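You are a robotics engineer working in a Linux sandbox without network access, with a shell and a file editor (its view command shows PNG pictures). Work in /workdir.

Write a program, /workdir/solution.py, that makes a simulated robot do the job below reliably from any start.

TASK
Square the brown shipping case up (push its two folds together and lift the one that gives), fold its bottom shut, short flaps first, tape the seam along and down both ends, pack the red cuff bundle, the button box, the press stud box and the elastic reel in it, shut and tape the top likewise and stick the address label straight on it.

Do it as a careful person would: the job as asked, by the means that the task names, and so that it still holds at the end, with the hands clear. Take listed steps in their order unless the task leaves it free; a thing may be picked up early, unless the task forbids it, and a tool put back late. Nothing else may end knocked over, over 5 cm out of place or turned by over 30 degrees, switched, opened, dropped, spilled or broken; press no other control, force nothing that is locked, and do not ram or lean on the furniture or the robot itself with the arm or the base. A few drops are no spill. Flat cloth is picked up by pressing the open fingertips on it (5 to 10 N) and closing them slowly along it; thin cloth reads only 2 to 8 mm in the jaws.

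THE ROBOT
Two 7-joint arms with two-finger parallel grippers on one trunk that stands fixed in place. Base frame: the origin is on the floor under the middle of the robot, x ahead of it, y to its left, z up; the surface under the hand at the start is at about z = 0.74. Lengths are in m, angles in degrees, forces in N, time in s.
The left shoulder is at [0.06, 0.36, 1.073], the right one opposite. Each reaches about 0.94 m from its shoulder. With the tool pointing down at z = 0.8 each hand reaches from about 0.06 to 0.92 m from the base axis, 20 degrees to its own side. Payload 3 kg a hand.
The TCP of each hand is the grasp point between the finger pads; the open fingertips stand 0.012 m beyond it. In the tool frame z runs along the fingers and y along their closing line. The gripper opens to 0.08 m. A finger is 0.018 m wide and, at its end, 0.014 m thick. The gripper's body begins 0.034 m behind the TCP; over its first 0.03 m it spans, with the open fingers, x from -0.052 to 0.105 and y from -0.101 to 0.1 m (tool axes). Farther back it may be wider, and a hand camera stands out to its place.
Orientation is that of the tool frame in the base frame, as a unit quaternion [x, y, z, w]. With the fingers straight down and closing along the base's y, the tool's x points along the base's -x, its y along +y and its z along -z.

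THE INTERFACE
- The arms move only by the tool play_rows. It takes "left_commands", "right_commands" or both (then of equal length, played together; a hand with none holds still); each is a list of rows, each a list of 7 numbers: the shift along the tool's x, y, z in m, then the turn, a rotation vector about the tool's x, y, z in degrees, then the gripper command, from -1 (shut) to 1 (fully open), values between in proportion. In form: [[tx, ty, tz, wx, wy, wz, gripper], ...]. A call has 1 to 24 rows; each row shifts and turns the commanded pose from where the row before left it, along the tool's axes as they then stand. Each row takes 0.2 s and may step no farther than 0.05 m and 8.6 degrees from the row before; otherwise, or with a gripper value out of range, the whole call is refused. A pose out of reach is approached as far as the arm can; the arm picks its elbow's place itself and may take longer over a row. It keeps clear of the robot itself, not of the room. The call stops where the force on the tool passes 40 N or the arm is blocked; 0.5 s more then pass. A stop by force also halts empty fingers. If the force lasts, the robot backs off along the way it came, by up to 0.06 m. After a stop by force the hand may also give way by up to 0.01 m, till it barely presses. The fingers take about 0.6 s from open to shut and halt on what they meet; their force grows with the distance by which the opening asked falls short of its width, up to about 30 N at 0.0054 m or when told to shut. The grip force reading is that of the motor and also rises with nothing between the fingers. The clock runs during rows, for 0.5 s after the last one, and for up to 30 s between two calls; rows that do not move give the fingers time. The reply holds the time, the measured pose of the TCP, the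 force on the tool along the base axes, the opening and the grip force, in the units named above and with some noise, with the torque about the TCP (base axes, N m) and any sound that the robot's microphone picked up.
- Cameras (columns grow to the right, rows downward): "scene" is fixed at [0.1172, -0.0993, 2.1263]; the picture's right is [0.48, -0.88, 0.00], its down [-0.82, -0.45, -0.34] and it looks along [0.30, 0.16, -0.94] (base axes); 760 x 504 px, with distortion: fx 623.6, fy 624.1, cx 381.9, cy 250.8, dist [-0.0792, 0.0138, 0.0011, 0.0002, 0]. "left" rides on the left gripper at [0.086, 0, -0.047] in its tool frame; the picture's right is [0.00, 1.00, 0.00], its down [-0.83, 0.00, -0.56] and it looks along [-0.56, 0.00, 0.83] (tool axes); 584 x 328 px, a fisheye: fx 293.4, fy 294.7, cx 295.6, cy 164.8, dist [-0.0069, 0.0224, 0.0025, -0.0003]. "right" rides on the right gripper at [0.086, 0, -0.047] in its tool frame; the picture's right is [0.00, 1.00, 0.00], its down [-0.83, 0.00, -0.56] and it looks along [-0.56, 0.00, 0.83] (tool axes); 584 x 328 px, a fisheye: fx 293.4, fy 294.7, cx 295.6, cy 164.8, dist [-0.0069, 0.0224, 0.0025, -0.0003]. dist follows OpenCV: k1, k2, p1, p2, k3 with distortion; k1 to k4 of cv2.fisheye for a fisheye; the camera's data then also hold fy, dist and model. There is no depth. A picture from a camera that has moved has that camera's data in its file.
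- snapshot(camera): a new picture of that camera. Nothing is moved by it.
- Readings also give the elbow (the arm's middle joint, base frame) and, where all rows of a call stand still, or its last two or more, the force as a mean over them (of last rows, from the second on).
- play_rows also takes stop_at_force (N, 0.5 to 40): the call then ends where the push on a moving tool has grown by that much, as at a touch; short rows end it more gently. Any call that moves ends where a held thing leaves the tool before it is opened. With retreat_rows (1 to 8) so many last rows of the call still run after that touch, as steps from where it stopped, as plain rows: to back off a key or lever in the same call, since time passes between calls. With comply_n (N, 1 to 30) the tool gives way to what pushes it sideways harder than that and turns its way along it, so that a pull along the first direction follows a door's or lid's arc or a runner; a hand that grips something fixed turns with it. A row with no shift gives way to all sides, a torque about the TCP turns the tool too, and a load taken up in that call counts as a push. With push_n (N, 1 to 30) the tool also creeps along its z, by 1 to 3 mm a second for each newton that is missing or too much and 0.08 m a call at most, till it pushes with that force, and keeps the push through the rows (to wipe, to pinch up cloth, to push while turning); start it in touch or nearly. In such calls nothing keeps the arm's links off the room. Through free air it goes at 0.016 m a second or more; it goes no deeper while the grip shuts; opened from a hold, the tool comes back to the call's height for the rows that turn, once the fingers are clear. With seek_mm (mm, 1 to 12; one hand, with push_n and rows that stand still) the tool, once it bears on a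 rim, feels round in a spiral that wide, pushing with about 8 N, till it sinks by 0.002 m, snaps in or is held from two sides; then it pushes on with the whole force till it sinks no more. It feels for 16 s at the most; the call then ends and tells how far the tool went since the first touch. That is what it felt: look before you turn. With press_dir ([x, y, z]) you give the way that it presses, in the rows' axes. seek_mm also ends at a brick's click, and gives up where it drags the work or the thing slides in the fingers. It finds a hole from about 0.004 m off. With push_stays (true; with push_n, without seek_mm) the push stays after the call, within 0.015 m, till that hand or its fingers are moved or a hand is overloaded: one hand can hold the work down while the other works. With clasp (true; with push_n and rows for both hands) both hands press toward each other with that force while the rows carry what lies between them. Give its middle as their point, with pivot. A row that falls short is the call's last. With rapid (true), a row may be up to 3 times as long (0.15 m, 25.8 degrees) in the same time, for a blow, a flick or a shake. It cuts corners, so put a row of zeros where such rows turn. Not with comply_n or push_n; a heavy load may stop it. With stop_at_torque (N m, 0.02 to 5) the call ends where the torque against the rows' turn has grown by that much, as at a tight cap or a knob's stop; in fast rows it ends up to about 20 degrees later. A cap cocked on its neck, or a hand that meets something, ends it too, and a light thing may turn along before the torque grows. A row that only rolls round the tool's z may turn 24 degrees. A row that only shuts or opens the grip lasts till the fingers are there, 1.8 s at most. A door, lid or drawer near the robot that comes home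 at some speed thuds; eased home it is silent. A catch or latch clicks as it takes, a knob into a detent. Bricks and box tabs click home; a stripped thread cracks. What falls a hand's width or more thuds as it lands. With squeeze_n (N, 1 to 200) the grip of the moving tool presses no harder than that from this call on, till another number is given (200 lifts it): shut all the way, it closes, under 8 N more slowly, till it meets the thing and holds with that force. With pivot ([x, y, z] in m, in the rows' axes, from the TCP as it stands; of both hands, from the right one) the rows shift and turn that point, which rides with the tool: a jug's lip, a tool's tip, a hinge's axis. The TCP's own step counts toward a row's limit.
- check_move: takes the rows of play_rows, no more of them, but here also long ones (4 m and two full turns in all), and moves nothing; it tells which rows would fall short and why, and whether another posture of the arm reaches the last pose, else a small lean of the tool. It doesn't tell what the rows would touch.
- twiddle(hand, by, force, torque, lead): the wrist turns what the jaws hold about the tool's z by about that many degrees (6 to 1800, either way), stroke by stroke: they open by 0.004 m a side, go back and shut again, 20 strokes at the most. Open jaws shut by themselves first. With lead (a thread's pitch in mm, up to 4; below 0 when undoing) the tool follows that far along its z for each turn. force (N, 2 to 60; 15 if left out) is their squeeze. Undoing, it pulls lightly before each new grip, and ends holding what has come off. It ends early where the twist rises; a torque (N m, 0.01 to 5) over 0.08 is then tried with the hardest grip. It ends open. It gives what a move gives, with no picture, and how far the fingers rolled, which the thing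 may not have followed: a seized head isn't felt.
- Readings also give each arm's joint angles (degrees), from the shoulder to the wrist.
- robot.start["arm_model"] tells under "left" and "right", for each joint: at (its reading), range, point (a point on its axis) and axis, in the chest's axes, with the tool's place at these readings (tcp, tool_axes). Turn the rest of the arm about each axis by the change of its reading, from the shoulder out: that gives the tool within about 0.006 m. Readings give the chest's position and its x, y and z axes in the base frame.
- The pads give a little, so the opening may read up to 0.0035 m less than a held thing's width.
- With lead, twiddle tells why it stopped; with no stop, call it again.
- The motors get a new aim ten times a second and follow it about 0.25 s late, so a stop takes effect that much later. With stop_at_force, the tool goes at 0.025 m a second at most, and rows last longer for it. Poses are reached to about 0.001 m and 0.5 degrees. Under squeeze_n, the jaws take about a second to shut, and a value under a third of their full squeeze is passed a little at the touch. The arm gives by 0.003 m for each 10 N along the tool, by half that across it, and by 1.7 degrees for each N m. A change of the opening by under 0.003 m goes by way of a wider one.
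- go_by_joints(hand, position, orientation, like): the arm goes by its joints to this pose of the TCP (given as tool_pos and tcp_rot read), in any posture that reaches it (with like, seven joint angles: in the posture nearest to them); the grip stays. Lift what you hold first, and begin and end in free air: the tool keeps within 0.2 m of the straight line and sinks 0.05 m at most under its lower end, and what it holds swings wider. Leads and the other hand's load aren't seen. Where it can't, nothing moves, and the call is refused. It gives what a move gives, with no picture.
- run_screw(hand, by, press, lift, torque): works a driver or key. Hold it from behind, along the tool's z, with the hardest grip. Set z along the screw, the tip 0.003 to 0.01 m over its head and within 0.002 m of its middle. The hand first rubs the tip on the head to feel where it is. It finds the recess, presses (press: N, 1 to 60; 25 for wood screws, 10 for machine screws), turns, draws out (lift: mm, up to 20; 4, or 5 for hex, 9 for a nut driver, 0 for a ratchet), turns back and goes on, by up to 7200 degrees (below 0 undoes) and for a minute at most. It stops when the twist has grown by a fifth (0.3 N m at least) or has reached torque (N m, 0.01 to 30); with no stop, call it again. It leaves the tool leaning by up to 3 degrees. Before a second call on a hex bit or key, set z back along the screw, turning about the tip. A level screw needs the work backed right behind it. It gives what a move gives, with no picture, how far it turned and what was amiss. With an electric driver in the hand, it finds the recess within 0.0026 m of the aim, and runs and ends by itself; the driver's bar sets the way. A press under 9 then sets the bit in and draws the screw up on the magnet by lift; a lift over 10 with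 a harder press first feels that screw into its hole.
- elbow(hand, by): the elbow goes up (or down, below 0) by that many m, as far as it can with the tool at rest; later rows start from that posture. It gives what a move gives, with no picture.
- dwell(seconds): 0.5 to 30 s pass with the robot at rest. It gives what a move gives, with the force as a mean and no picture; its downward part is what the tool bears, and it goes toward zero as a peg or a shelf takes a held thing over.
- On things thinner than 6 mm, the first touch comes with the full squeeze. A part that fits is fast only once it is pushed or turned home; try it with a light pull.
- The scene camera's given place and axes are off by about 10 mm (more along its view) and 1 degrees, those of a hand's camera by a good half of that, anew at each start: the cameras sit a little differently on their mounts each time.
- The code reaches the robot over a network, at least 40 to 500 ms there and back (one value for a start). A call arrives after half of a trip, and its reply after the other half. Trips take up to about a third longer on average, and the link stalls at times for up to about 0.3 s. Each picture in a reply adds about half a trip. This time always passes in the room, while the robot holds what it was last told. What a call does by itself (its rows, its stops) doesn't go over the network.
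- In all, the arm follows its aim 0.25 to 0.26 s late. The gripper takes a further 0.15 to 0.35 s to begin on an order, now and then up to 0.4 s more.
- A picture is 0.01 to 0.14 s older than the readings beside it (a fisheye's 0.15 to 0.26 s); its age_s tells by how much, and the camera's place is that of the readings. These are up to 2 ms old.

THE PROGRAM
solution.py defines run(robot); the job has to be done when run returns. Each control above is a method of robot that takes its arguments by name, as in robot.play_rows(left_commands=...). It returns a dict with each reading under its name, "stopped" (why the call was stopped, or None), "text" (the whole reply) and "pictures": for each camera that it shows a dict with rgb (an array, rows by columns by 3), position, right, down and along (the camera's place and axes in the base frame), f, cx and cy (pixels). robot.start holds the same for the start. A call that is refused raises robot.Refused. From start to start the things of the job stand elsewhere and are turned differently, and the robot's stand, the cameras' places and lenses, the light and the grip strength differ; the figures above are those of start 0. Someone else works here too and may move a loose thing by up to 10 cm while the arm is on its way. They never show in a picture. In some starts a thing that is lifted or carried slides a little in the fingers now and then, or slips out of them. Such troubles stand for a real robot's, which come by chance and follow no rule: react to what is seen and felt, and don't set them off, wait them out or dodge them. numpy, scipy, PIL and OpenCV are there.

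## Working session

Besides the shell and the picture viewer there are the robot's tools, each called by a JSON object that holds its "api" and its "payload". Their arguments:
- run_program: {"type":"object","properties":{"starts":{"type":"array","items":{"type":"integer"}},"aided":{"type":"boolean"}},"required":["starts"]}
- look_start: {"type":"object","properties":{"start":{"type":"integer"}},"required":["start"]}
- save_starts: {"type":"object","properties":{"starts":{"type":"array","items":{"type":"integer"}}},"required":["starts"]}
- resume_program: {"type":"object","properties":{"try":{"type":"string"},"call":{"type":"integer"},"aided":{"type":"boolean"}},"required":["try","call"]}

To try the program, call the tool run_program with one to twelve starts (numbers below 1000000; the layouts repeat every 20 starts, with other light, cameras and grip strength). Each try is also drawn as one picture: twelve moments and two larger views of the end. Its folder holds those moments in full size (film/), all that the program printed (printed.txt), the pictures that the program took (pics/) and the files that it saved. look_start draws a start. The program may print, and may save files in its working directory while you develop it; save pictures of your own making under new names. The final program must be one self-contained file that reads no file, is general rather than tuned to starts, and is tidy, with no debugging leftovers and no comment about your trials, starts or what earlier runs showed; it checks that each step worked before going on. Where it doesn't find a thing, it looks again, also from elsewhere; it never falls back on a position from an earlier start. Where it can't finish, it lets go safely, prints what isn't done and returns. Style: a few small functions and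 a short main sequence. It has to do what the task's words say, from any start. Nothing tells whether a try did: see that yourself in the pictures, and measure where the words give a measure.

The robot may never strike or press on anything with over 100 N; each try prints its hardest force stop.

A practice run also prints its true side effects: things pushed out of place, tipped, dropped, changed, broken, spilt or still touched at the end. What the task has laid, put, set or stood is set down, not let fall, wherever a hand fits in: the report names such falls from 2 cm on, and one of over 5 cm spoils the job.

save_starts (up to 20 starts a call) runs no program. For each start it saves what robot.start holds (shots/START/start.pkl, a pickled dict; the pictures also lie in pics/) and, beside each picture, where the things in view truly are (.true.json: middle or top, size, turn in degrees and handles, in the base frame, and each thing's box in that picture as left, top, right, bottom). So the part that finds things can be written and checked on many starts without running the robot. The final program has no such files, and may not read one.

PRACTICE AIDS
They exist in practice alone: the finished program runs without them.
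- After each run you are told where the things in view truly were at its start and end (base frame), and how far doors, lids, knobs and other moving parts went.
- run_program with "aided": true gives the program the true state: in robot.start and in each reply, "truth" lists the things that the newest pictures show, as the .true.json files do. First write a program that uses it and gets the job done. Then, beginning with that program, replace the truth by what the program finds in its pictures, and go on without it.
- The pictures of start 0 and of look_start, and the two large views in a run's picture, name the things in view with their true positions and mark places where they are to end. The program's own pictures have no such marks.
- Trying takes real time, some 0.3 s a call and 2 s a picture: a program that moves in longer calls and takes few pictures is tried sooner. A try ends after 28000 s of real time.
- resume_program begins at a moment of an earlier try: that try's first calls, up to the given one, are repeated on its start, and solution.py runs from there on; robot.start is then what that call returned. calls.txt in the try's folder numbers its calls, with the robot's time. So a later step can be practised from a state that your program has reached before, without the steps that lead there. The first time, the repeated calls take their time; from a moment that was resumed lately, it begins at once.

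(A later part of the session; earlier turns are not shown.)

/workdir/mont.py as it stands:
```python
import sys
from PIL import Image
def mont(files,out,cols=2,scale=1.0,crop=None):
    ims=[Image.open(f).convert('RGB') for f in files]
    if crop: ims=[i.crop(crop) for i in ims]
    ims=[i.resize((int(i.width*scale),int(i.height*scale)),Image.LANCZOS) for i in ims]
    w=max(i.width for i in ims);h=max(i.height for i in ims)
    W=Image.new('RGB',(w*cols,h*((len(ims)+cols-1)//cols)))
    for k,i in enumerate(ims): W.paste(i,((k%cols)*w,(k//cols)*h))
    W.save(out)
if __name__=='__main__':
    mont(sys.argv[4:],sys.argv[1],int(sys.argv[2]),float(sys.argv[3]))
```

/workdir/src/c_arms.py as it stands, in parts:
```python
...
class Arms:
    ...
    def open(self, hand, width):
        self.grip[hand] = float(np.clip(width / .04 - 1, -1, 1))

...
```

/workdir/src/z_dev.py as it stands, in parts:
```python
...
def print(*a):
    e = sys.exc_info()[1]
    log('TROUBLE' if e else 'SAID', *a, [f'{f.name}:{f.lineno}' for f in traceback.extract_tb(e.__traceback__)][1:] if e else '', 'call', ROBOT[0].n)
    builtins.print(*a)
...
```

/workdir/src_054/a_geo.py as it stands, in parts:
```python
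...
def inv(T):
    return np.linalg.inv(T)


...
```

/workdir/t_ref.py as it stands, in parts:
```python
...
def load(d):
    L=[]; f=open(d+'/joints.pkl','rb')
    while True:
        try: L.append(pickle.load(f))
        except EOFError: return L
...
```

```bash
cd /workdir && python mont.py /tmp/m.png 2 1.6 runs/055_start127/pics/392_left.png runs/055_start127/pics/424_left.png runs/055_start127/film/08_694s.png runs/055_start127/film/09_815s.png; cat shots/7/*/*.true.json 2>/dev/null | head -5; ls shots/7 shots/7/pics
```

```text
{"time_s": 0.0, "things": [{"name": "brown shipping case", "centre": [0.504, -0.179, 0.742], "size": [0.22, 0.101, 0.004], "yaw": -78.0, "tilt": 0, "foot_top_z": [0.74, 0.743], "box": [38, -62, 127, 57]}, {"name": "red cuff bundle", "centre": [0.62, 0.134, 0.762], "size": [0.05, 0.112, 0.036], "yaw": -101.0, "tilt": 0, "foot_top_z": [0.744, 0.78], "box": [216, 20, 269, 116]}, {"name": "brown shipping case inside", "top": [0.461, -0.189, 0.818], "size": [0.208, 0.138], "yaw": -78.0}, {"name": "button box", "centre": [0.495, 0.162, 0.762], "size": [0.075, 0.048, 0.036], "yaw": -17.0, "tilt": 0, "foot_top_z": [0.744, 0.78], "box": [229, -74, 292, 4]}, {"name": "press stud box", "centre": [0.476, 0.08, 0.764], "size": [0.066, 0.044, 0.04], "yaw": -9.0, "tilt": 0, "foot_top_z": [0.744, 0.784], "box": [153, -81, 220, -8]}, {"name": "elastic reel", "centre": [0.607, 0.048, 0.766], "size": [0.053, 0.053, 0.044], "yaw": -103.0, "tilt": 0, "foot_top_z": [0.744, 0.788], "box": [147, 39, 202, 92]}, {"name": "address label", "centre": [0.788, -0.35, 0.815], "size": [0.076, 0.114, 0.0], "yaw": -97.0, "tilt": 0, "foot_top_z": [0.814, 0.816], "box": [-7, 165, 37, 216]}, {"name": "brown shipping case back bottom flap", "centre": [0.45, -0.345, 0.751], "handles":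 [[0.428, -0.386, 0.751]], "moves": "turns", "axis": [0.21, -0.98, 0.0], "pivot": [0.487, -0.337, 0.751], "now": 0.0, "shut_open": [90.0, 0.0], "box": [-36, -60, 36, 48]}, {"name": "brown shipping case back wall", "centre": [0.537, -0.326, 0.751], "moves": "turns", "axis": [-0.98, -0.21, 0.0], "pivot": [0.56, -0.433, 0.749], "now": 178.0, "shut_open": [90.0, 0.0], "box": [-45, -18, 56, 105]}, {"name": "brown shipping case front bottom flap", "centre": [0.418, -0.199, 0.742], "handles": [[0.381, -0.17, 0.742]], "moves": "turns", "axis": [-0.21, 0.98, 0.0], "pivot": [0.455, -0.19, 0.742], "now": 0.0, "shut_open": [90.0, 0.0], "box": [-15, -109, 107, 13]}, {"name": "grey trims tray", "centre": [0.554, 0.106, 0.748], "size": [0.2, 0.27, 0.016], "yaw": -103.0, "tilt": 0, "foot_top_z": [0.74, 0.756], "box": [117, -110, 331, 132]}, {"name": "brown shipping case left bottom flap", "centre": [0.414, -0.163, 0.748], "handles": [[0.39, -0.193, 0.749]], "moves": "turns", "axis": [0.21, -0.98, 0.03], "pivot": [0.451, -0.155, 0.748], "now": 0.0, "shut_open": [90.0, 0.0], "box": [-16, -107, 106, 15]}, {"name": "brown shipping case left wall", "centre": [0.497, -0.145, 0.748], "moves": "turns", "axis": [-0.98, -0.21, 0.0], "pivot": [0.513, -0.218, 0.749], "now": 2.0, "shut_open": [90.0, 0.0], "box": [2, -59, 123, 65]}, {"name": "brown shipping case back top flap", "centre": [0.623, -0.307, 0.751], "handles": [[0.652, -0.3, 0.751]], "moves": "turns", "axis": [-0.21, 0.98, 0.0], "pivot": [0.586, -0.315, 0.751], "now": 0.0, "shut_open": [90.0, 0.0], "box": [-21, 50, 63, 133]}, {"name": "brown shipping case front top flap", "centre": [0.591, -0.16, 0.742], "handles": [[0.62, -0.154, 0.742]], "moves": "turns", "axis": [0.21, -0.98, 0.0], "pivot": [0.554, -0.169, 0.742], "now": 0.0, "shut_open":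 [90.0, 0.0], "box": [32, 12, 131, 101]}, {"name": "brown shipping case left top flap", "centre": [0.58, -0.127, 0.748], "handles": [[0.609, -0.121, 0.748]], "moves": "turns", "axis": [-0.21, 0.98, -0.03], "pivot": [0.543, -0.135, 0.748], "now": 0.0, "shut_open": [90.0, 0.0], "box": [31, 9, 129, 99]}]}{"time_s": 0.0, "things": [{"name": "brown shipping case", "centre": [0.504, -0.179, 0.742], "size": [0.22, 0.101, 0.004], "yaw": -78.0, "tilt": 0, "foot_top_z": [0.74, 0.743]}, {"name": "red cuff bundle", "centre": [0.62, 0.134, 0.762], "size": [0.05, 0.112, 0.036], "yaw": -101.0, "tilt": 0, "foot_top_z": [0.744, 0.78], "box": [505, 150, 556, 211]}, {"name": "brown shipping case inside", "top": [0.461, -0.189, 0.818], "size": [0.208, 0.138], "yaw": -78.0}, {"name": "button box", "centre": [0.495, 0.162, 0.762], "size": [0.075, 0.048, 0.036], "yaw": -17.0, "tilt": 0, "foot_top_z": [0.744, 0.78], "box": [543, 94, 589, 151]}, {"name": "press stud box", "centre": [0.476, 0.08, 0.764], "size": [0.066, 0.044, 0.04], "yaw": -9.0, "tilt": 0, "foot_top_z": [0.744, 0.784], "box": [513, 82, 565, 138]}, {"name": "elastic reel", "centre": [0.607, 0.048, 0.766], "size": [0.053, 0.053, 0.044], "yaw": -103.0, "tilt": 0, "foot_top_z": [0.744, 0.788], "box": [482, 158, 520, 199]}, {"name": "address label", "centre": [0.788, -0.35, 0.815], "size": [0.076, 0.114, 0.0], "yaw": -97.0, "tilt": 0, "foot_top_z": [0.814, 0.816], "box": [252, 257, 301, 296]}, {"name": "brown shipping case back bottom flap", "centre": [0.45, -0.345, 0.751], "handles": [[0.428, -0.386, 0.751]], "moves": "turns", "axis": [0.21, -0.98, 0.0], "pivot": [0.487, -0.337, 0.751], "now": 0.0, "shut_open": [90.0, 0.0], "box": [180, 28, 358, 119]}, {"name": "brown shipping case back wall", "centre": [0.537, -0.326, 0.751], "moves":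 "turns", "axis": [-0.98, -0.21, 0.0], "pivot": [0.56, -0.433, 0.749], "now": 178.0, "shut_open": [90.0, 0.0], "box": [200, 83, 369, 176]}, {"name": "brown shipping case front bottom flap", "centre": [0.418, -0.199, 0.742], "handles": [[0.381, -0.17, 0.742]], "moves": "turns", "axis": [-0.21, 0.98, 0.0], "pivot": [0.455, -0.19, 0.742], "now": 0.0, "shut_open": [90.0, 0.0], "box": [296, -2, 467, 91]}, {"name": "grey trims tray", "centre": [0.554, 0.106, 0.748], "size": [0.2, 0.27, 0.016], "yaw": -103.0, "tilt": 0, "foot_top_z": [0.74, 0.756], "box": [449, 45, 593, 217]}, {"name": "brown shipping case left bottom flap", "centre": [0.414, -0.163, 0.748], "handles": [[0.39, -0.193, 0.749]], "moves": "turns", "axis": [0.21, -0.98, 0.03], "pivot": [0.451, -0.155, 0.748], "now": 0.0, "shut_open": [90.0, 0.0], "box": [351, 4, 469, 94]}, {"name": "brown shipping case left wall", "centre": [0.497, -0.145, 0.748], "moves": "turns", "axis": [-0.98, -0.21, 0.0], "pivot": [0.513, -0.218, 0.749], "now": 2.0, "shut_open": [90.0, 0.0], "box": [360, 61, 467, 150]}, {"name": "brown shipping case back top flap", "centre": [0.623, -0.307, 0.751], "handles": [[0.652, -0.3, 0.751]], "moves": "turns", "axis": [-0.21, 0.98, 0.0], "pivot": [0.586, -0.315, 0.751], "now": 0.0, "shut_open": [90.0, 0.0], "box": [226, 151, 370, 211]}, {"name": "brown shipping case front top flap", "centre": [0.591, -0.16, 0.742], "handles": [[0.62, -0.154, 0.742]], "moves": "turns", "axis": [0.21, -0.98, 0.0], "pivot": [0.554, -0.169, 0.742], "now": 0.0, "shut_open": [90.0, 0.0], "box": [366, 149, 372, 187]}, {"name": "brown shipping case left top flap", "centre": [0.58, -0.127, 0.748], "handles": [[0.609, -0.121, 0.748]], "moves": "turns", "axis": [-0.21, 0.98, -0.03], "pivot": [0.543, -0.135, 0.748], "now": 0.0, "shut_open":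 [90.0, 0.0], "box": [368, 126, 457, 188]}]}{"time_s": 0.0, "things": [{"name": "brown shipping case", "centre": [0.504, -0.179, 0.742], "size": [0.22, 0.101, 0.004], "yaw": -78.0, "tilt": 0, "foot_top_z": [0.74, 0.743]}, {"name": "red cuff bundle", "centre": [0.62, 0.134, 0.762], "size": [0.05, 0.112, 0.036], "yaw": -101.0, "tilt": 0, "foot_top_z": [0.744, 0.78], "box": [278, 190, 311, 246]}, {"name": "brown shipping case inside", "top": [0.461, -0.189, 0.818], "size": [0.208, 0.138], "yaw": -78.0}, {"name": "button box", "centre": [0.495, 0.162, 0.762], "size": [0.075, 0.048, 0.036], "yaw": -17.0, "tilt": 0, "foot_top_z": [0.744, 0.78], "box": [264, 255, 299, 297]}, {"name": "press stud box", "centre": [0.476, 0.08, 0.764], "size": [0.066, 0.044, 0.04], "yaw": -9.0, "tilt": 0, "foot_top_z": [0.744, 0.784], "box": [308, 265, 335, 301]}, {"name": "elastic reel", "centre": [0.607, 0.048, 0.766], "size": [0.053, 0.053, 0.044], "yaw": -103.0, "tilt": 0, "foot_top_z": [0.744, 0.788], "box": [321, 206, 349, 236]}, {"name": "address label", "centre": [0.788, -0.35, 0.815], "size": [0.076, 0.114, 0.0], "yaw": -97.0, "tilt": 0, "foot_top_z": [0.814, 0.816], "box": [499, 98, 536, 150]}, {"name": "brown shipping case back bottom flap", "centre": [0.45, -0.345, 0.751], "handles": [[0.428, -0.386, 0.751]], "moves": "turns", "axis": [0.21, -0.98, 0.0], "pivot": [0.487, -0.337, 0.751], "now": 0.0, "shut_open": [90.0, 0.0], "box": [472, 271, 579, 317]}, {"name": "brown shipping case back wall", "centre": [0.537, -0.326, 0.751], "moves": "turns", "axis": [-0.98, -0.21, 0.0], "pivot": [0.56, -0.433, 0.749], "now": 178.0, "shut_open": [90.0, 0.0], "box": [456, 210, 567, 283]}, {"name": "brown shipping case front bottom flap", "centre": [0.418, -0.199, 0.742], "handles": [[0.381, -0.17, 0.742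]], "moves": "turns", "axis": [-0.21, 0.98, 0.0], "pivot": [0.455, -0.19, 0.742], "now": 0.0, "shut_open": [90.0, 0.0], "box": [404, 283, 509, 337]}, {"name": "grey trims tray", "centre": [0.554, 0.106, 0.748], "size": [0.2, 0.27, 0.016], "yaw": -103.0, "tilt": 0, "foot_top_z": [0.74, 0.756], "box": [250, 182, 366, 319]}, {"name": "brown shipping case left bottom flap", "centre": [0.414, -0.163, 0.748], "handles": [[0.39, -0.193, 0.749]], "moves": "turns", "axis": [0.21, -0.98, 0.03], "pivot": [0.451, -0.155, 0.748], "now": 0.0, "shut_open": [90.0, 0.0], "box": [403, 281, 480, 335]}, {"name": "brown shipping case left wall", "centre": [0.497, -0.145, 0.748], "moves": "turns", "axis": [-0.98, -0.21, 0.0], "pivot": [0.513, -0.218, 0.749], "now": 2.0, "shut_open": [90.0, 0.0], "box": [389, 239, 470, 300]}, {"name": "brown shipping case back top flap", "centre": [0.623, -0.307, 0.751], "handles": [[0.652, -0.3, 0.751]], "moves": "turns", "axis": [-0.21, 0.98, 0.0], "pivot": [0.586, -0.315, 0.751], "now": 0.0, "shut_open": [90.0, 0.0], "box": [447, 178, 552, 236]}, {"name": "brown shipping case front top flap", "centre": [0.591, -0.16, 0.742], "handles": [[0.62, -0.154, 0.742]], "moves": "turns", "axis": [0.21, -0.98, 0.0], "pivot": [0.554, -0.169, 0.742], "now": 0.0, "shut_open": [90.0, 0.0], "box": [381, 205, 458, 253]}, {"name": "brown shipping case left top flap", "centre": [0.58, -0.127, 0.748], "handles": [[0.609, -0.121, 0.748]], "moves": "turns", "axis": [-0.21, 0.98, -0.03], "pivot": [0.543, -0.135, 0.748], "now": 0.0, "shut_open": [90.0, 0.0], "box": [381, 206, 455, 257]}]}shots/7:
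pics
start.pkl

shots/7/pics:
000_left.json
000_left.png
000_left.true.json
000_right.json
000_right.png
000_right.true.json
000_scene.json
000_scene.png
000_scene.true.json
```

View /tmp/m.png

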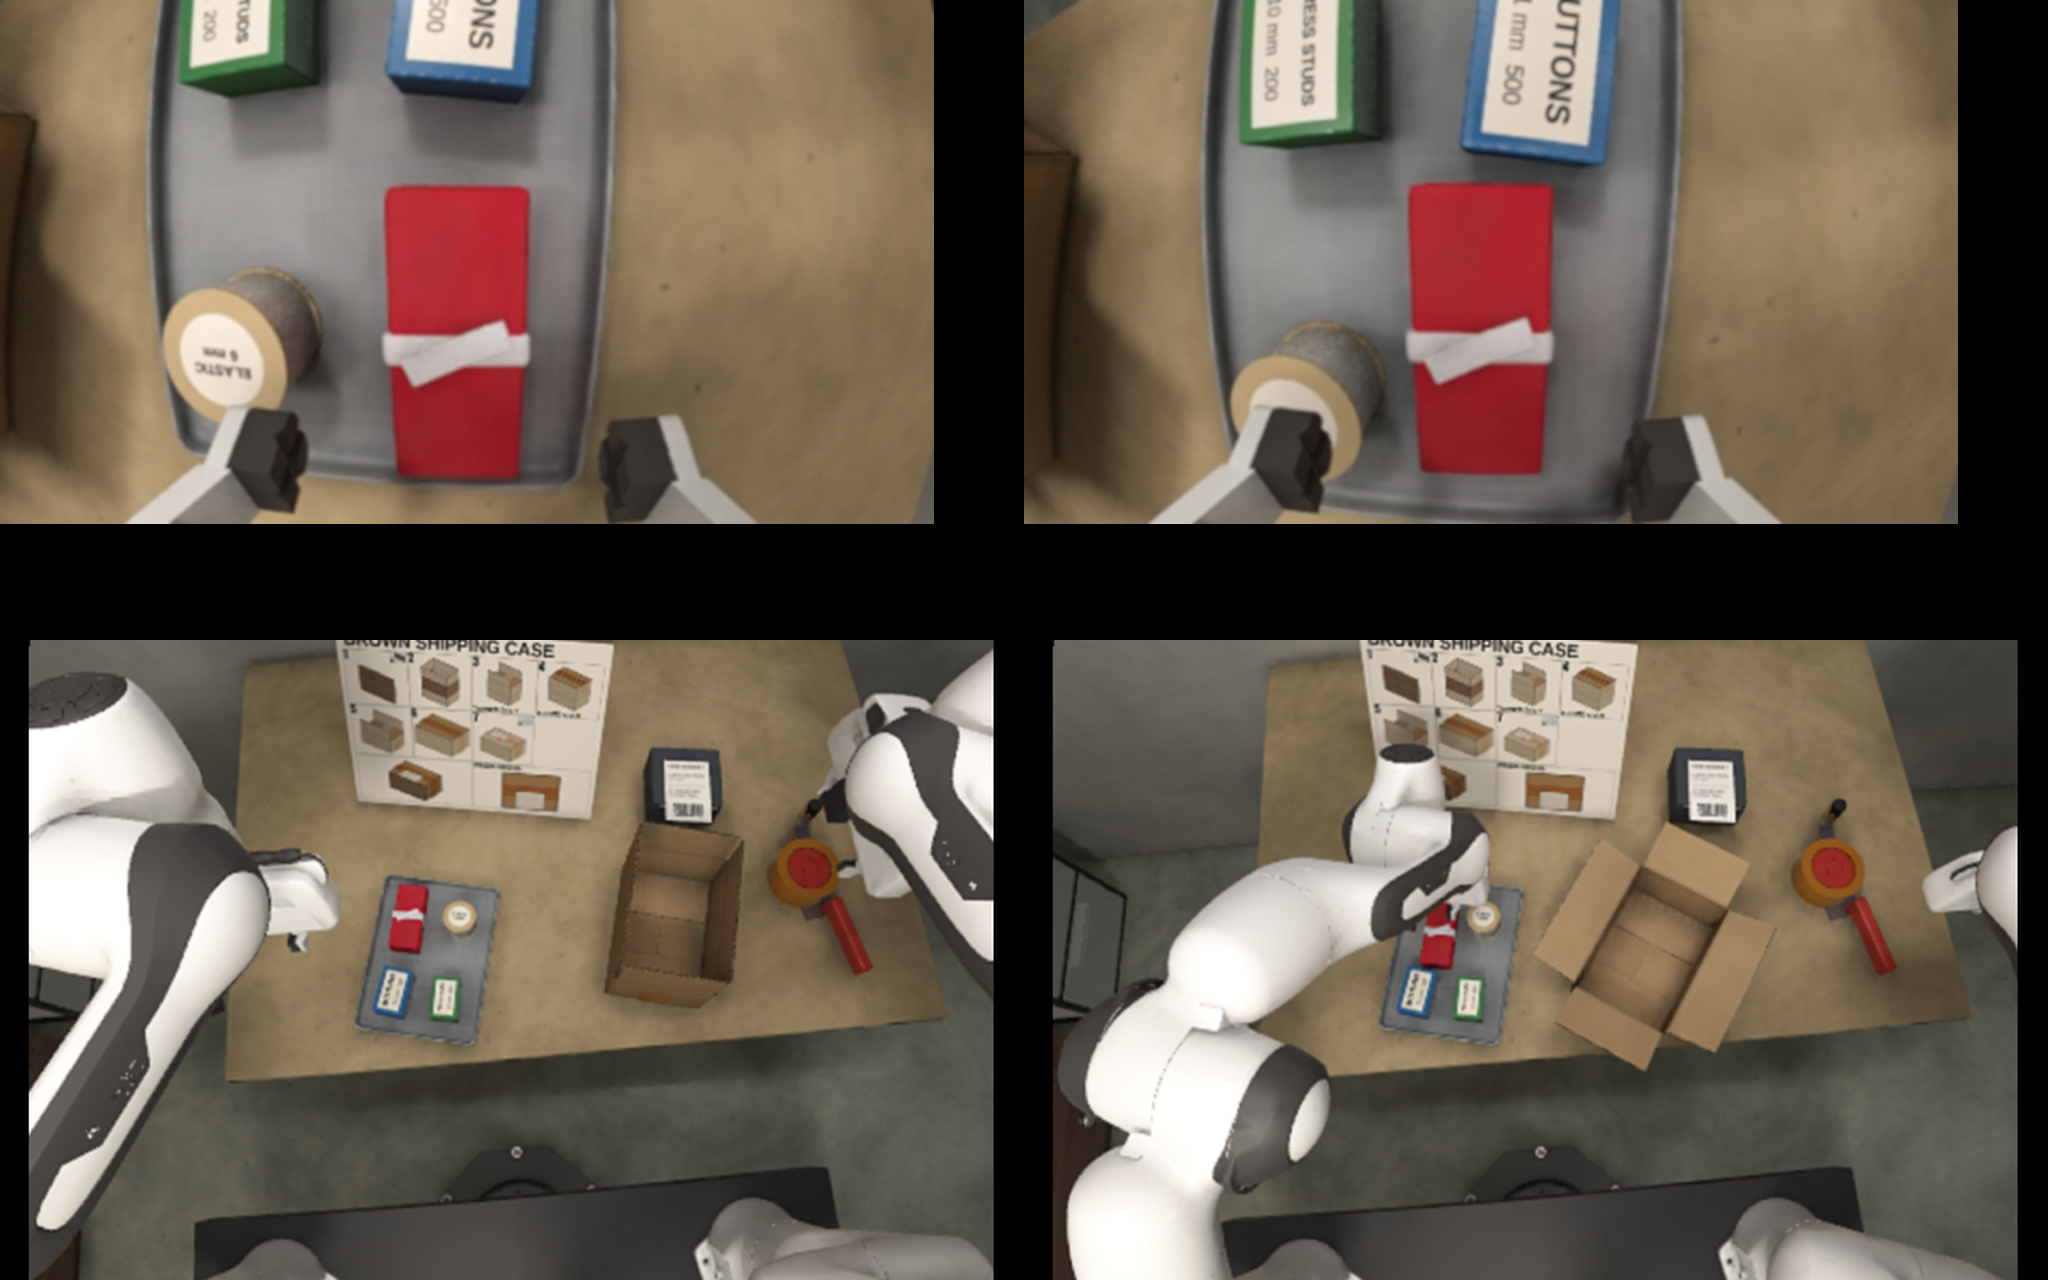

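```bash
cd /workdir; grep -h -o "TROUBLE Trying to [^[]*" runs/05[0345]_*/log.txt | sort | uniq -c | sort -rn | head -50; grep -l "not where I saw\|came down on\|missed the" runs/05[0345]_*/log.txt
```

```text
      7 TROUBLE Trying to fold the bottom shut: a pose was out of reach 
      5 TROUBLE Trying to stick the address label on: the fingers missed the address label 
      5 TROUBLE Trying to pack the red cuff bundle: the fingers came down on something 
      4 TROUBLE Trying to tape the bottom: the tape gun is not where I saw it 
      4 TROUBLE Trying to stick the address label on: stopped in row 7 (right hand): the held thing left the tool; the commanded pose is now the measured one 
      4 TROUBLE Trying to pack the button box: the button box is not where I saw it 
      3 TROUBLE Trying to stick the address label on: stopped in row 6 (right hand): the held thing left the tool; the commanded pose is now the measured one 
      3 TROUBLE Trying to stick the address label on: a pose was out of reach 
      3 TROUBLE Trying to pack the red cuff bundle: a pose was out of reach 
      3 TROUBLE Trying to fold the top shut: I cannot make out the case 
      2 TROUBLE Trying to tape the top: a pose was out of reach 
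      2 TROUBLE Trying to tape the bottom: the tape did not go down the end 
      2 TROUBLE Trying to tape the bottom: stopped in row 8 (right hand): the held thing left the tool; the commanded pose is now the measured one 
      2 TROUBLE Trying to tape the bottom: stopped in row 1 (right hand): the force on the tool passed its limit at 40 N (the readings are from after the stop); the commanded pose is now the measured one 
      2 TROUBLE Trying to stick the address label on: there is no room for the case 
      2 TROUBLE Trying to stick the address label on: the address label is not where I saw it 
      2 TROUBLE Trying to stick the address label on: stopped in row 5 (right hand): the force on the tool passed its limit at 41 N (the readings are from after the stop); the commanded pose is now the measured one 
      2 TROUBLE Trying to stick the address label on: stopped in row 5 (right hand): the force on the tool passed its limit at 40 N (the readings are from after the stop); the commanded pose is now the measured one 
      2 TROUBLE Trying to stick the address label on: stopped in row 3 (right hand): the held thing left the tool; the commanded pose is now the measured one 
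      2 TROUBLE Trying to stick the address label on: stopped in row 1 (right hand): the held thing left the tool; the commanded pose is now the measured one 
      2 TROUBLE Trying to pack the red cuff bundle: the red cuff bundle is not where I saw it 
      2 TROUBLE Trying to pack the elastic reel: the elastic reel is not where I saw it 
      2 TROUBLE Trying to pack the button box: stopped in row 8 (left hand): the held thing left the tool; the commanded pose is now the measured one 
      2 TROUBLE Trying to pack the button box: a pose was out of reach 
      1 TROUBLE Trying to tape the top: stopped in row 2 (right hand): the held thing left the tool; the commanded pose is now the measured one 
      1 TROUBLE Trying to tape the top: stopped in row 1 (right hand): the force on the tool passed its limit at 40 N (the readings are from after the stop); the commanded pose is now the measured one 
      1 TROUBLE Trying to tape the bottom: the tape gun slipped from the fingers 
      1 TROUBLE Trying to tape the bottom: the tape did not start 
      1 TROUBLE Trying to tape the bottom: the tape did not run along the seam 
      1 TROUBLE Trying to tape the bottom: stopped in row 7 (right hand): the held thing left the tool; the commanded pose is now the measured one 
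      1 TROUBLE Trying to tape the bottom: stopped in row 6 (right hand): the held thing left the tool; the commanded pose is now the measured one 
      1 TROUBLE Trying to tape the bottom: I cannot find the tape gun 
      1 TROUBLE Trying to stick the address label on: stopped in row 5 (right hand): the force on the tool passed its limit at 42 N (the readings are from after the stop); the commanded pose is now the measured one 
      1 TROUBLE Trying to stick the address label on: stopped (right hand): the held thing left the tool; the commanded pose is now the measured one 
      1 TROUBLE Trying to pack the red cuff bundle: stopped in row 6 (left hand): the force on the tool passed its limit at 40 N (the readings are from after the stop); the commanded pose is now the measured one 
      1 TROUBLE Trying to pack the press stud box: the press stud box did not go in 
      1 TROUBLE Trying to pack the elastic reel: the fingers missed the elastic reel 
      1 TROUBLE Trying to pack the elastic reel: stopped in row 7 (left hand): the held thing left the tool; the commanded pose is now the measured one 
      1 TROUBLE Trying to open the top: a flap slipped from under the fingers 
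      1 TROUBLE Trying to open the case and stand it up: the case did not open 
      1 TROUBLE Trying to open the case and stand it up: stopped in row 6 (left hand): the force on the tool passed its limit at 40 N (the readings are from after the stop); the commanded pose is now the measured one 
      1 TROUBLE Trying to open the case and stand it up: stopped in row 10 (left hand): the force on the tool passed its limit at 40 N (the readings are from after the stop); the commanded pose is now the measured one 
      1 TROUBLE Trying to fold the top shut: a pose was out of reach 
runs/050_start65/log.txt
runs/050_start69/log.txt
runs/050_start70/log.txt
runs/050_start71/log.txt
runs/050_start72/log.txt
runs/050_start75/log.txt
runs/050_start78/log.txt
runs/053_start85/log.txt
runs/053_start97/log.txt
runs/053_start98/log.txt
runs/054_start115/log.txt
runs/054_start117/log.txt
runs/055_start127/log.txt
runs/055_start133/log.txt
```

```bash
cd /workdir && cat t_mock.py; cat mock
```

```text
"""kinematic mock: checks python errors + planner on saved layouts"""
import sys,os,pickle,glob
src=''.join(open(f).read() for f in sorted(glob.glob('/workdir/src/*.py')) if 'z_dev' not in f)
exec(src); np.set_printoptions(precision=3,suppress=True,linewidth=170)
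LAY=pickle.load(open('/workdir/layouts.pkl','rb')); out=[]
def log(*a): pass
WHY=2
class Fake:
    class Refused(Exception): pass
    def __init__(s):
        s.T={h:parked(h) for h in HANDS}; s.t=0; s.n=0; s.start=s.rep()
    def rep(s,stopped=None):
        e=elbow_room({h:[s.T[h]] for h in HANDS})
        if e<-.03:
            f=sys._getframe(); N=[]
            while f: N.append(f.f_code.co_name); f=f.f_back
            out.append(f'ARMS{e*1000:.0f}:'+N[-2][:6])
        d=dict(text='heard: rip, snap',stopped=stopped,t=s.t); s.n+=1
        for h in HANDS: d.update({h+'_tool_pos':s.T[h][:3,3],h+'_tcp_rot':Rotation.from_matrix(s.T[h][:3,:3]).as_quat(),h+'_force':[0,0,0],h+'_finger_gap':.044 if h=='left' else .022 if STEP[0]=='tape' else .003})
        return d
    def play_rows(s,**k):
        for h in HANDS:
            R=k.get(h+'_commands',[]); assert len(R)<=24
            for r in R:
                assert np.linalg.norm(r[:3])<=.05 and np.linalg.norm(r[3:6])<=8.6,r
                s.T[h]=s.T[h]@shift(r[:3])@turn(vec(*r[3:6]),1)
                watch(s)
                if not len(postures(h,s.T[h])): out.append(f'UNREACH {h} '+sys._getframe(2).f_code.co_name+sys._getframe(3).f_code.co_name)
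            if R: n=len(R)
        s.t+=.2*n+.8; return s.rep()
    def dwell(s,seconds): s.t+=seconds; return s.rep()
    def go_by_joints(s,hand,position,orientation,like):
        s.T[hand]=shift(position); s.T[hand][:3,:3]=Rotation.from_quat(orientation).as_matrix(); s.t+=3; watch(s); return s.rep()
def check(good,what):
    if not good and ('room' in what or 'reach' in what): raise Trouble(what)
Arms.look=lambda s,*h:[0]*len(h)
def fit(views,tint,solids,x,steps,slack=0): return x,1
def fit_edges(views,b,x,steps): return x,1
LABEL.least=2
Bench.still_there=lambda s,t,v:s.place[t]
Bench.confirm=lambda s,t,*h:s.place.setdefault(t,None)
LASTBEST=[]
def best(o,ob,b=best):
    w,s=b(o,ob); LASTBEST[:]=[w,s,o,ob]
    if not isinstance(w,np.ndarray) and s<3: report()
    return w,s
def best_spot(*a,f=best_spot):
    try: return f(*a)
    finally: report()
def report():
    w,s,o,ob=LASTBEST
    out.append((f'({w[0,3]:.2f},{w[1,3]:.2f},{yaw_of(w):.0f})' if isinstance(w,np.ndarray) else str(w))+f'{s:.0f}')
    if s<WHY and w is not None:
        _,cost,moves,load=next(x for x in o if x[0] is w)
        names=['body']*3+[t.name[-4:] for t,_ in BULK if t in BENCH.place]
        if len(names)!=len(ob): names=['?']*len(ob)
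        T=[(600*room([p],load),'load/'+n) for p,n in zip(ob,names)]+[(600*room([p],*balls(m)),f'h{i}/'+n) for p,n in zip(ob,names) for i,m in enumerate(moves)]
        T+=[(600*elbow_room(m),f'elbow{i}') for i,m in enumerate(moves)]+[(ease(h,[raised(h,y[0]),*y])[0],f'ease{i}{h[0]}') for i,m in enumerate(moves) for h,y in m.items()]
        out.append('<'+' '.join(f'{n}:{v:.0f}' for v,n in sorted(T)[:3] if v<8)+'>')
def swing(self,ways,f=Arms.swing):
    for h,w in ways.items():
        m=ease(h,[raised(h,w[0]),*w])[0]
        if m<4: out.append(f'[{h[0]}{m:.0f} {sys._getframe(1).f_code.co_name}]')
    f(self,ways)
Arms.swing=swing
NEAR={}
def watch(s):
    step=STEP[0]; held={'tape':('right',[GUN]),'pack':('left',[TRAY,*ITEMS]),'label':('right',[LABEL])}.get(step,('',[]))
    for h in HANDS:
        c,r=balls({h:[s.T[h]]})
        for n,p in OBS:
            if h==held[0] and n in held[1]: continue
            key=(h[0],getattr(n,'name',n)[-4:]); d=room([p],c,r)
            if n=='table' : d=room([p],c[2:],r[2:])
            if d<NEAR.get(key,(.004,))[0]:
                f=sys._getframe(); N=[]
                while f: N.append(f'{f.f_code.co_name[:7]}:{f.f_lineno}') if f.f_code.co_name not in ('watch','play_rows','move','go','by','go_by_joints') else 0; f=f.f_back
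                NEAR[key]=(d,N[0])
STEP=[0]
def dense(solids): return np.vstack([*solids, edge_points(solids)[0].reshape(-1,3)])
def case_near(tag,pts,lim=.025):
    for n,p in OBS:
        if n=='table': continue
        d=room([p],pts)
        if d<lim: out.append(f"CASE {tag} {getattr(n,'name',n)[-4:]} {d*1000:.0f}")
def rolling_spy(bench,f=square_case):
    sq=bench.case@inv(sheared(np.eye(4),bench.skew)); sk=bench.skew; start=lying(FLAT0[0],sk)
    P=[]
    for share,fr in zip(np.linspace(0,1,19),[start,*blend(start,bench.case,18)]):
        S=dense(case_solids(fr,INVERTED,sk,0,0)); P.append(S+(0,0,(share>0)*(TABLE+.016-S[:,2].min())))
    case_near('roll',np.vstack(P),.014)
    case_near('sweep',np.vstack([dense(case_solids(sheared(sq,a),INVERTED,a,0,0)) for a in range(int(sk),137,4)]))
    f(bench)
STEPS[1]=(STEPS[1][0],rolling_spy); rolling_spy.__name__='square'
FLAT0=[0]
def stand_case(bench,f=stand_case):
    FLAT0[0]=bench.place[FLAT]; bench.skew=17; f(bench)
def wrap(name):
    f=getattr(Bench,name)
    def g(self,goal):
        hand_from=self.case; go=Arms.go; ends=[]
        if name=='carry_by_walls': F=[fr@turn(UP,90) for fr in self.route(*(sides(fr,LONG)['left'] for fr in (self.case,goal)))]; f(self,goal)
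        else: a=self.case; f(self,goal); F=blend(a,self.case,16)
        case_near(name[-4:],np.vstack([dense(self.outline(lifted(fr,.005))) for fr in F]),.01)
    setattr(Bench,name,g)
wrap('carry_by_walls'); wrap('carry_by_flap')
def errand(tag,bench,poses):
    c,r=balls({'h':[T for a,b in zip(poses,poses[1:]) for T in blend(a,b,4)]})
    d=room([ConvexHull(s).equations for s in bench.outline(bench.case)],c,r)
    if d<.02: out.append(f'ERRAND {tag} {d*1000:.0f}')
def take_gun(bench,later,f=take_gun):
    errand('gun',bench,[lifted(gun_handle(bench),.2),gun_handle(bench)]); f(bench,later)
def peel_label(bench,f=peel_label):
    errand('label',bench,[bench.place[LABEL]@T for T in peeling()]); f(bench)
def pick(bench,item,f=pick):
    T=f(bench,item); errand(item.name[-4:],bench,[lifted(T,.2),T]); return T
for k in eval(sys.argv[1]):
    F,e=LAY[k]; r=Fake(); BENCH=b=Bench(Arms(r)); b.edge=e; b.place={t:F[t.name] for t in b.sought}; out.clear()
    OBS=[(t,ConvexHull(put(b.place[t],s)).equations) for t,s in BULK]+[('body',ConvexHull(s).equations) for s in BODY]+[('table',ConvexHull(brick((e,1.2),(-.7,.7),(0,TABLE))).equations)]
    for i,(name,step,*a) in enumerate(STEPS):
        n=len(out); STEP[0]=step.__name__; NEAR.clear()
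        try: step(b,*a)
        except Exception as ex: import traceback; out.append(f'CRASH {ex!r} {traceback.extract_tb(ex.__traceback__)[1:][-2:]}'); break
        if step is pack: out[n:]=[o for o in out[n:] if o[0] in '[UE']; OBS=[o for o in OBS if o[0] is not a[0]]
        out+=[f'NEAR {h} {t} {d*1000:.0f} {w}' for (h,t),(d,w) in NEAR.items()]
        if len(out)>n: out.insert(n,'| '+step.__name__[:4])
    print(k,*out,f't {r.t:.0f} calls {r.n}',flush=True)
#!/bin/bash
# ./mock [layout list]  (python expression)
cd /workdir; L=${1:-range(20)}
(python t_mock.py "list($L)[0::2]" > /tmp/a.txt 2>&1 &  python t_mock.py "list($L)[1::2]" > /tmp/b.txt 2>&1; wait); sort -n /tmp/a.txt /tmp/b.txt
```

```bash
cd /workdir && for r in 050_start65 050_start69 050_start70 050_start71 050_start72 050_start75 050_start78 053_start85 053_start97 053_start98 054_start115 054_start117 055_start133; do echo == $r; grep -B2 "not where I saw\|came down on\|missed the [bre]" runs/$r/log.txt | grep "refit\|TROUBLE" | cut -c1-130 | head -6; done; ls runs/054_start117; python - <<'E'
import pickle,numpy as np
L=pickle.load(open('/workdir/layouts.pkl','rb'))
print(type(L),len(L))
for k in range(20):
    F,e=L[k]; T=np.linalg.inv(F['tray'])
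    print(k,[ (n[:4],np.round((T@F[n])[:2,3],3).tolist()) for n in F if n in('red cuff bundle','button box','press stud box','elastic reel')])
E
```

```text
== 050_start65
  refit elastic reel tint 1.00 [ -0.001   -0.0358 -12.25  ]
TROUBLE Trying to pack the elastic reel: the elastic reel is not where I saw it ['pack:1413', 'confirm:921'] call 339
== 050_start69
  refit address label tint -0.13 [-0.0133  0.0799 14.75  ]
TROUBLE Trying to stick the address label on: the address label is not where I saw it ['label:1453', 'confirm:921'] call 548
== 050_start70
  refit address label tint -0.98 [ 0.0709  0.0837 32.75  ]
TROUBLE Trying to stick the address label on: the address label is not where I saw it ['label:1453', 'confirm:921'] call 519
== 050_start71
== 050_start72
  refit tape gun tint -1.00 [-0.0544  0.007  -3.    ]
TROUBLE Trying to tape the bottom: the tape gun is not where I saw it ['tape:1298', 'confirm:921'] call 263
== 050_start75
== 050_start78
  refit button box tint -0.67 [0.0281 0.0014 1.375 ]
TROUBLE Trying to pack the button box: the button box is not where I saw it ['pack:1413', 'confirm:921'] call 395
  refit button box tint -0.68 [0.0297 0.0014 1.    ]
TROUBLE Trying to pack the button box: the button box is not where I saw it ['pack:1413', 'confirm:921'] call 422
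  refit button box tint -0.68 [0.0284 0.0013 1.    ]
TROUBLE Trying to pack the button box: the button box is not where I saw it ['pack:1413', 'confirm:921'] call 449
== 053_start85
  refit red cuff bundle tint 0.61 [ 0.0021  0.0175 -8.5   ]
TROUBLE Trying to pack the red cuff bundle: the red cuff bundle is not where I saw it ['pack:1520', 'pick:1491', 'confirm:949'] ca
== 053_start97
  refit red cuff bundle tint 0.62 [  0.0051   0.017  -11.125 ]
TROUBLE Trying to pack the red cuff bundle: the red cuff bundle is not where I saw it ['pack:1520', 'pick:1491', 'confirm:949'] ca
== 053_start98
  refit elastic reel tint -0.92 [0.0006 0.0001 4.25  ]
TROUBLE Trying to pack the elastic reel: the elastic reel is not where I saw it ['pack:1520', 'pick:1491', 'confirm:949'] call 442
== 054_start115
  refit elastic reel tint 1.00 [-0.0004 -0.0006  1.625 ]
TROUBLE Trying to pack the elastic reel: the fingers missed the elastic reel ['pack:1547', 'pick:1523', 'check:26'] call 345
== 054_start117
  refit button box tint -0.29 [ 0.0022  0.0207 -4.125 ]
TROUBLE Trying to pack the button box: the button box is not where I saw it ['pack:1547', 'pick:1518', 'confirm:967', 'check:26'] 
== 055_start133
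  refit tape gun tint -0.25 [ -0.0293  -0.0267 -16.    ]
TROUBLE Trying to tape the bottom: the tape gun is not where I saw it ['tape:1404', 'take_gun:1371', 'confirm:968', 'check:26'] ca
  refit tape gun tint -0.25 [ -0.0303  -0.0214 -12.75  ]
TROUBLE Trying to tape the bottom: the tape gun is not where I saw it ['tape:1404', 'take_gun:1371', 'confirm:968', 'check:26'] ca
  refit tape gun tint -0.29 [-0.031  -0.0167 -8.    ]
TROUBLE Trying to tape the bottom: the tape gun is not where I saw it ['tape:1404', 'take_gun:1371', 'confirm:968', 'check:26'] ca
calls.txt
cases.pkl
film
film.png
joints.pkl
log.txt
pics
printed.txt
solution.py
states.pkl
trace.txt
<class 'dict'> 20
0 [('red ', [0.042, -0.058]), ('butt', [0.043, 0.071]), ('pres', [-0.043, 0.071]), ('elas', [-0.044, -0.065])]
1 [('red ', [0.042, -0.058]), ('butt', [0.043, 0.071]), ('pres', [-0.043, 0.07]), ('elas', [-0.044, -0.065])]
2 [('red ', [-0.042, 0.058]), ('butt', [-0.042, -0.071]), ('pres', [0.044, -0.071]), ('elas', [0.044, 0.065])]
3 [('red ', [0.043, -0.058]), ('butt', [0.043, 0.07]), ('pres', [-0.043, 0.07]), ('elas', [-0.044, -0.065])]
4 [('red ', [0.043, -0.058]), ('butt', [0.043, 0.071]), ('pres', [-0.043, 0.07]), ('elas', [-0.044, -0.065])]
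5 [('red ', [-0.042, 0.058]), ('butt', [-0.041, -0.07]), ('pres', [0.044, -0.07]), ('elas', [0.045, 0.065])]
6 [('red ', [-0.043, 0.058]), ('butt', [-0.043, -0.071]), ('pres', [0.043, -0.07]), ('elas', [0.045, 0.065])]
7 [('red ', [0.044, -0.058]), ('butt', [0.043, 0.07]), ('pres', [-0.044, 0.07]), ('elas', [-0.043, -0.065])]
8 [('red ', [-0.042, 0.057]), ('butt', [-0.041, -0.072]), ('pres', [0.044, -0.071]), ('elas', [0.044, 0.065])]
9 [('red ', [0.042, -0.057]), ('butt', [0.042, 0.071]), ('pres', [-0.043, 0.071]), ('elas', [-0.044, -0.065])]
10 [('red ', [0.043, -0.058]), ('butt', [0.043, 0.07]), ('pres', [-0.043, 0.07]), ('elas', [-0.044, -0.066])]
11 [('red ', [-0.043, 0.059]), ('butt', [-0.041, -0.07]), ('pres', [0.044, -0.07]), ('elas', [0.044, 0.065])]
12 [('red ', [-0.043, 0.058]), ('butt', [-0.043, -0.071]), ('pres', [0.043, -0.07]), ('elas', [0.045, 0.065])]
13 [('red ', [0.043, -0.058]), ('butt', [0.043, 0.07]), ('pres', [-0.043, 0.07]), ('elas', [-0.044, -0.065])]
14 [('red ', [-0.042, 0.058]), ('butt', [-0.042, -0.071]), ('pres', [0.044, -0.071]), ('elas', [0.044, 0.065])]
15 [('red ', [-0.043, 0.058]), ('butt', [-0.042, -0.072]), ('pres', [0.043, -0.071]), ('elas', [0.044, 0.065])]
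16 [('red ', [0.043, -0.058]), ('butt', [0.043, 0.07]), ('pres', [-0.043, 0.07]), ('elas', [-0.045, -0.065])]
17 [('red ', [-0.042, 0.059]), ('butt', [-0.042, -0.07]), ('pres', [0.044, -0.07]), ('elas', [0.045, 0.065])]
18 [('red ', [-0.043, 0.058]), ('butt', [-0.042, -0.071]), ('pres', [0.044, -0.07]), ('elas', [0.044, 0.065])]
19 [('red ', [-0.042, 0.058]), ('butt', [-0.042, -0.071]), ('pres', [0.044, -0.07]), ('elas', [0.044, 0.065])]
```

```bash
cd /workdir && grep -v "fit measure\|edges" runs/055_start124/log.txt | cut -c1-170 | sed -n '1,75p'
```

```text
#0 open the case and stand it up (call 0, t 0)
  best of 1092: [   0.5575   -0.0273 -106.25  ] 10 cpu 1
  best of 1092: [   0.5575   -0.0273 -106.25  ] 10 cpu 1
  refit shipping case tint 0.97 [ 0.0001 -0.0008 -0.125 ]
    fit look_at_folds [   0.554   -0.031 -107.313   16.5  ] 0.98
  refit tray tint 0.87 [ 0.0002 -0.0004  0.    ]
  refit tape gun tint 0.96 [-0.      0.0002 -0.125 ]
  best of 252: [   0.546    -0.1039 -105.    ] 11 cpu 0
#1 square the case (call 50, t 103)
  case [   0.5475   -0.0959 -105.375 ] skew 84 flaps -1 -0 moved 8  | 
#2 fold the bottom shut (call 68, t 142)
  refit tray tint 0.87 [ 0.0003 -0.0007  0.    ]
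  refit tape gun tint 0.97 [ 0.0001  0.0005 -0.125 ]
  best of 732: [  0.586   -0.0639 -45.    ] 10 cpu 6
  best of 16: ('right', 180, 180, 0) 14 cpu 0
  case [  0.586   -0.0649 -44.875 ] skew 81 flaps -2 1 moved 1  | 
  case [  0.5815  -0.0697 -48.125 ] skew 88 flaps 0 -54 moved 7  | 
  case [  0.5813  -0.0696 -47.625 ] skew 89 flaps 85 -57 moved 0  | 
#3 tape the bottom (call 117, t 303)
  refit tray tint 0.87 [ 0.0003 -0.0001 -0.125 ]
  refit tape gun tint 0.97 [-0.      0.0002 -0.    ]
  best of 492: [  0.626   -0.0639 165.    ] -4 cpu 2
  best of 27: [  0.626   -0.0639 165.    ] -4 cpu 1
  best of 27: [  0.636   -0.0639 165.    ] 1 cpu 1
  best of 27: [  0.636   -0.0639 165.    ] 1 cpu 1
  case [  0.5828  -0.0696 -47.625 ] skew 89 flaps 84 45 moved 2  | 
  case [  0.6366  -0.0644 165.    ] skew 89 flaps 82 45 moved 1  | 
  refit tape gun tint 1.00 [0.0009 0.001  0.25  ]
  refit tape gun tint 0.96 [ 0.0027  0.0004 -0.5   ]
    roll [ 0.     6.    -0.05  -0.002] 0 [] call 165
    roll [ 0.     6.    -0.05  -0.002] 1.5 [] call 166
    roll [ 0.     6.    -0.05  -0.002] 3 [] call 167
    roll [ 0.     6.    -0.05  -0.002] 5 [] call 168
    roll [ 0.     6.    -0.05  -0.002] 8 [] call 169
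    roll [ 0.     6.    -0.05  -0.002] 12 [] call 170
    roll [ 0.     6.    -0.05  -0.002] 17 [] call 171
    roll [ 0.     6.    -0.05  -0.002] 22 [] call 172
    roll [ 0.     6.    -0.05  -0.002] 27 [] call 173
  refit tape gun tint 0.99 [ 0.0071  0.0001 -0.5   ]
TROUBLE Trying to tape the bottom: the tape did not start ['tape:1402', 'tape_seam:1427', 'first_end:1470', 'check:26'] call 182
  case [  0.4915  -0.0334 177.875 ] skew 89 flaps 91 48 moved 148  | 
  refit tray tint 0.87 [ 0.0001 -0.0002  0.    ]
  refit tape gun tint 0.96 [-0.0014 -0.0007  0.5   ]
  best of 492: [  0.626   -0.0632 165.    ] -4 cpu 2
  best of 27: [  0.626   -0.0632 165.    ] -4 cpu 1
  best of 27: [  0.636   -0.0632 165.    ] 0 cpu 1
  best of 27: [  0.636   -0.0632 165.    ] 0 cpu 1
  case [  0.4917  -0.0334 177.75  ] skew 89 flaps 91 47 moved 0  | 
  case [  0.6366  -0.0637 165.    ] skew 89 flaps 91 47 moved 1  | 
  refit tape gun tint 1.00 [-0.0005 -0.0005  0.375 ]
  refit tape gun tint 0.96 [ 0.0021  0.0007 -0.    ]
    roll [ 0.     6.    -0.05  -0.002] 0 [] call 244
    roll [ 0.     6.    -0.05  -0.002] 1.5 ['rip'] call 245
    roll [ 0.     6.    -0.05  -0.002] 2.5 [] call 246
    roll [ 0.     6.    -0.01  -0.002] 5.5 ['rip'] call 247
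    roll [ 0.     6.    -0.01   0.004]  [] call 248
    roll [90.     7.    -0.1    0.006]  [] call 249
    roll [90.     7.    -0.04  -0.009]  ['rip', 'rip'] call 256
    roll [90.     7.     0.102 -0.009]  ['rip', 'rip', 'rip', 'rip', 'rip'] call 266
    roll [90.     7.     0.104 -0.   ]  [] call 267
    roll [180.     82.      0.015   0.007]  [] call 269
    roll [180.     82.      0.054  -0.013]  ['rip'] call 279
    roll [180.     82.      0.06   -0.013]  [] call 280
    roll [180.     82.      0.066  -0.013]  [] call 281
    roll [180.     50.      0.066  -0.012]  [] call 282
    roll [180.     43.      0.066  -0.013]  [] call 283
    roll [180.     42.2     0.066  -0.016]  [] call 284
    roll [180.     41.4     0.066  -0.019]  [] call 285
    roll [180.     40.6     0.066  -0.022]  [] call 286
    roll [180.     42.      0.05    0.025]  [] call 287
  refit tape gun tint 0.98 [-0.0022 -0.001   0.    ]
  end view 303
  end view 308
#4 turn the case over (call 309, t 659)
  refit tray tint 0.87 [ 0.0003 -0.0001  0.    ]
```

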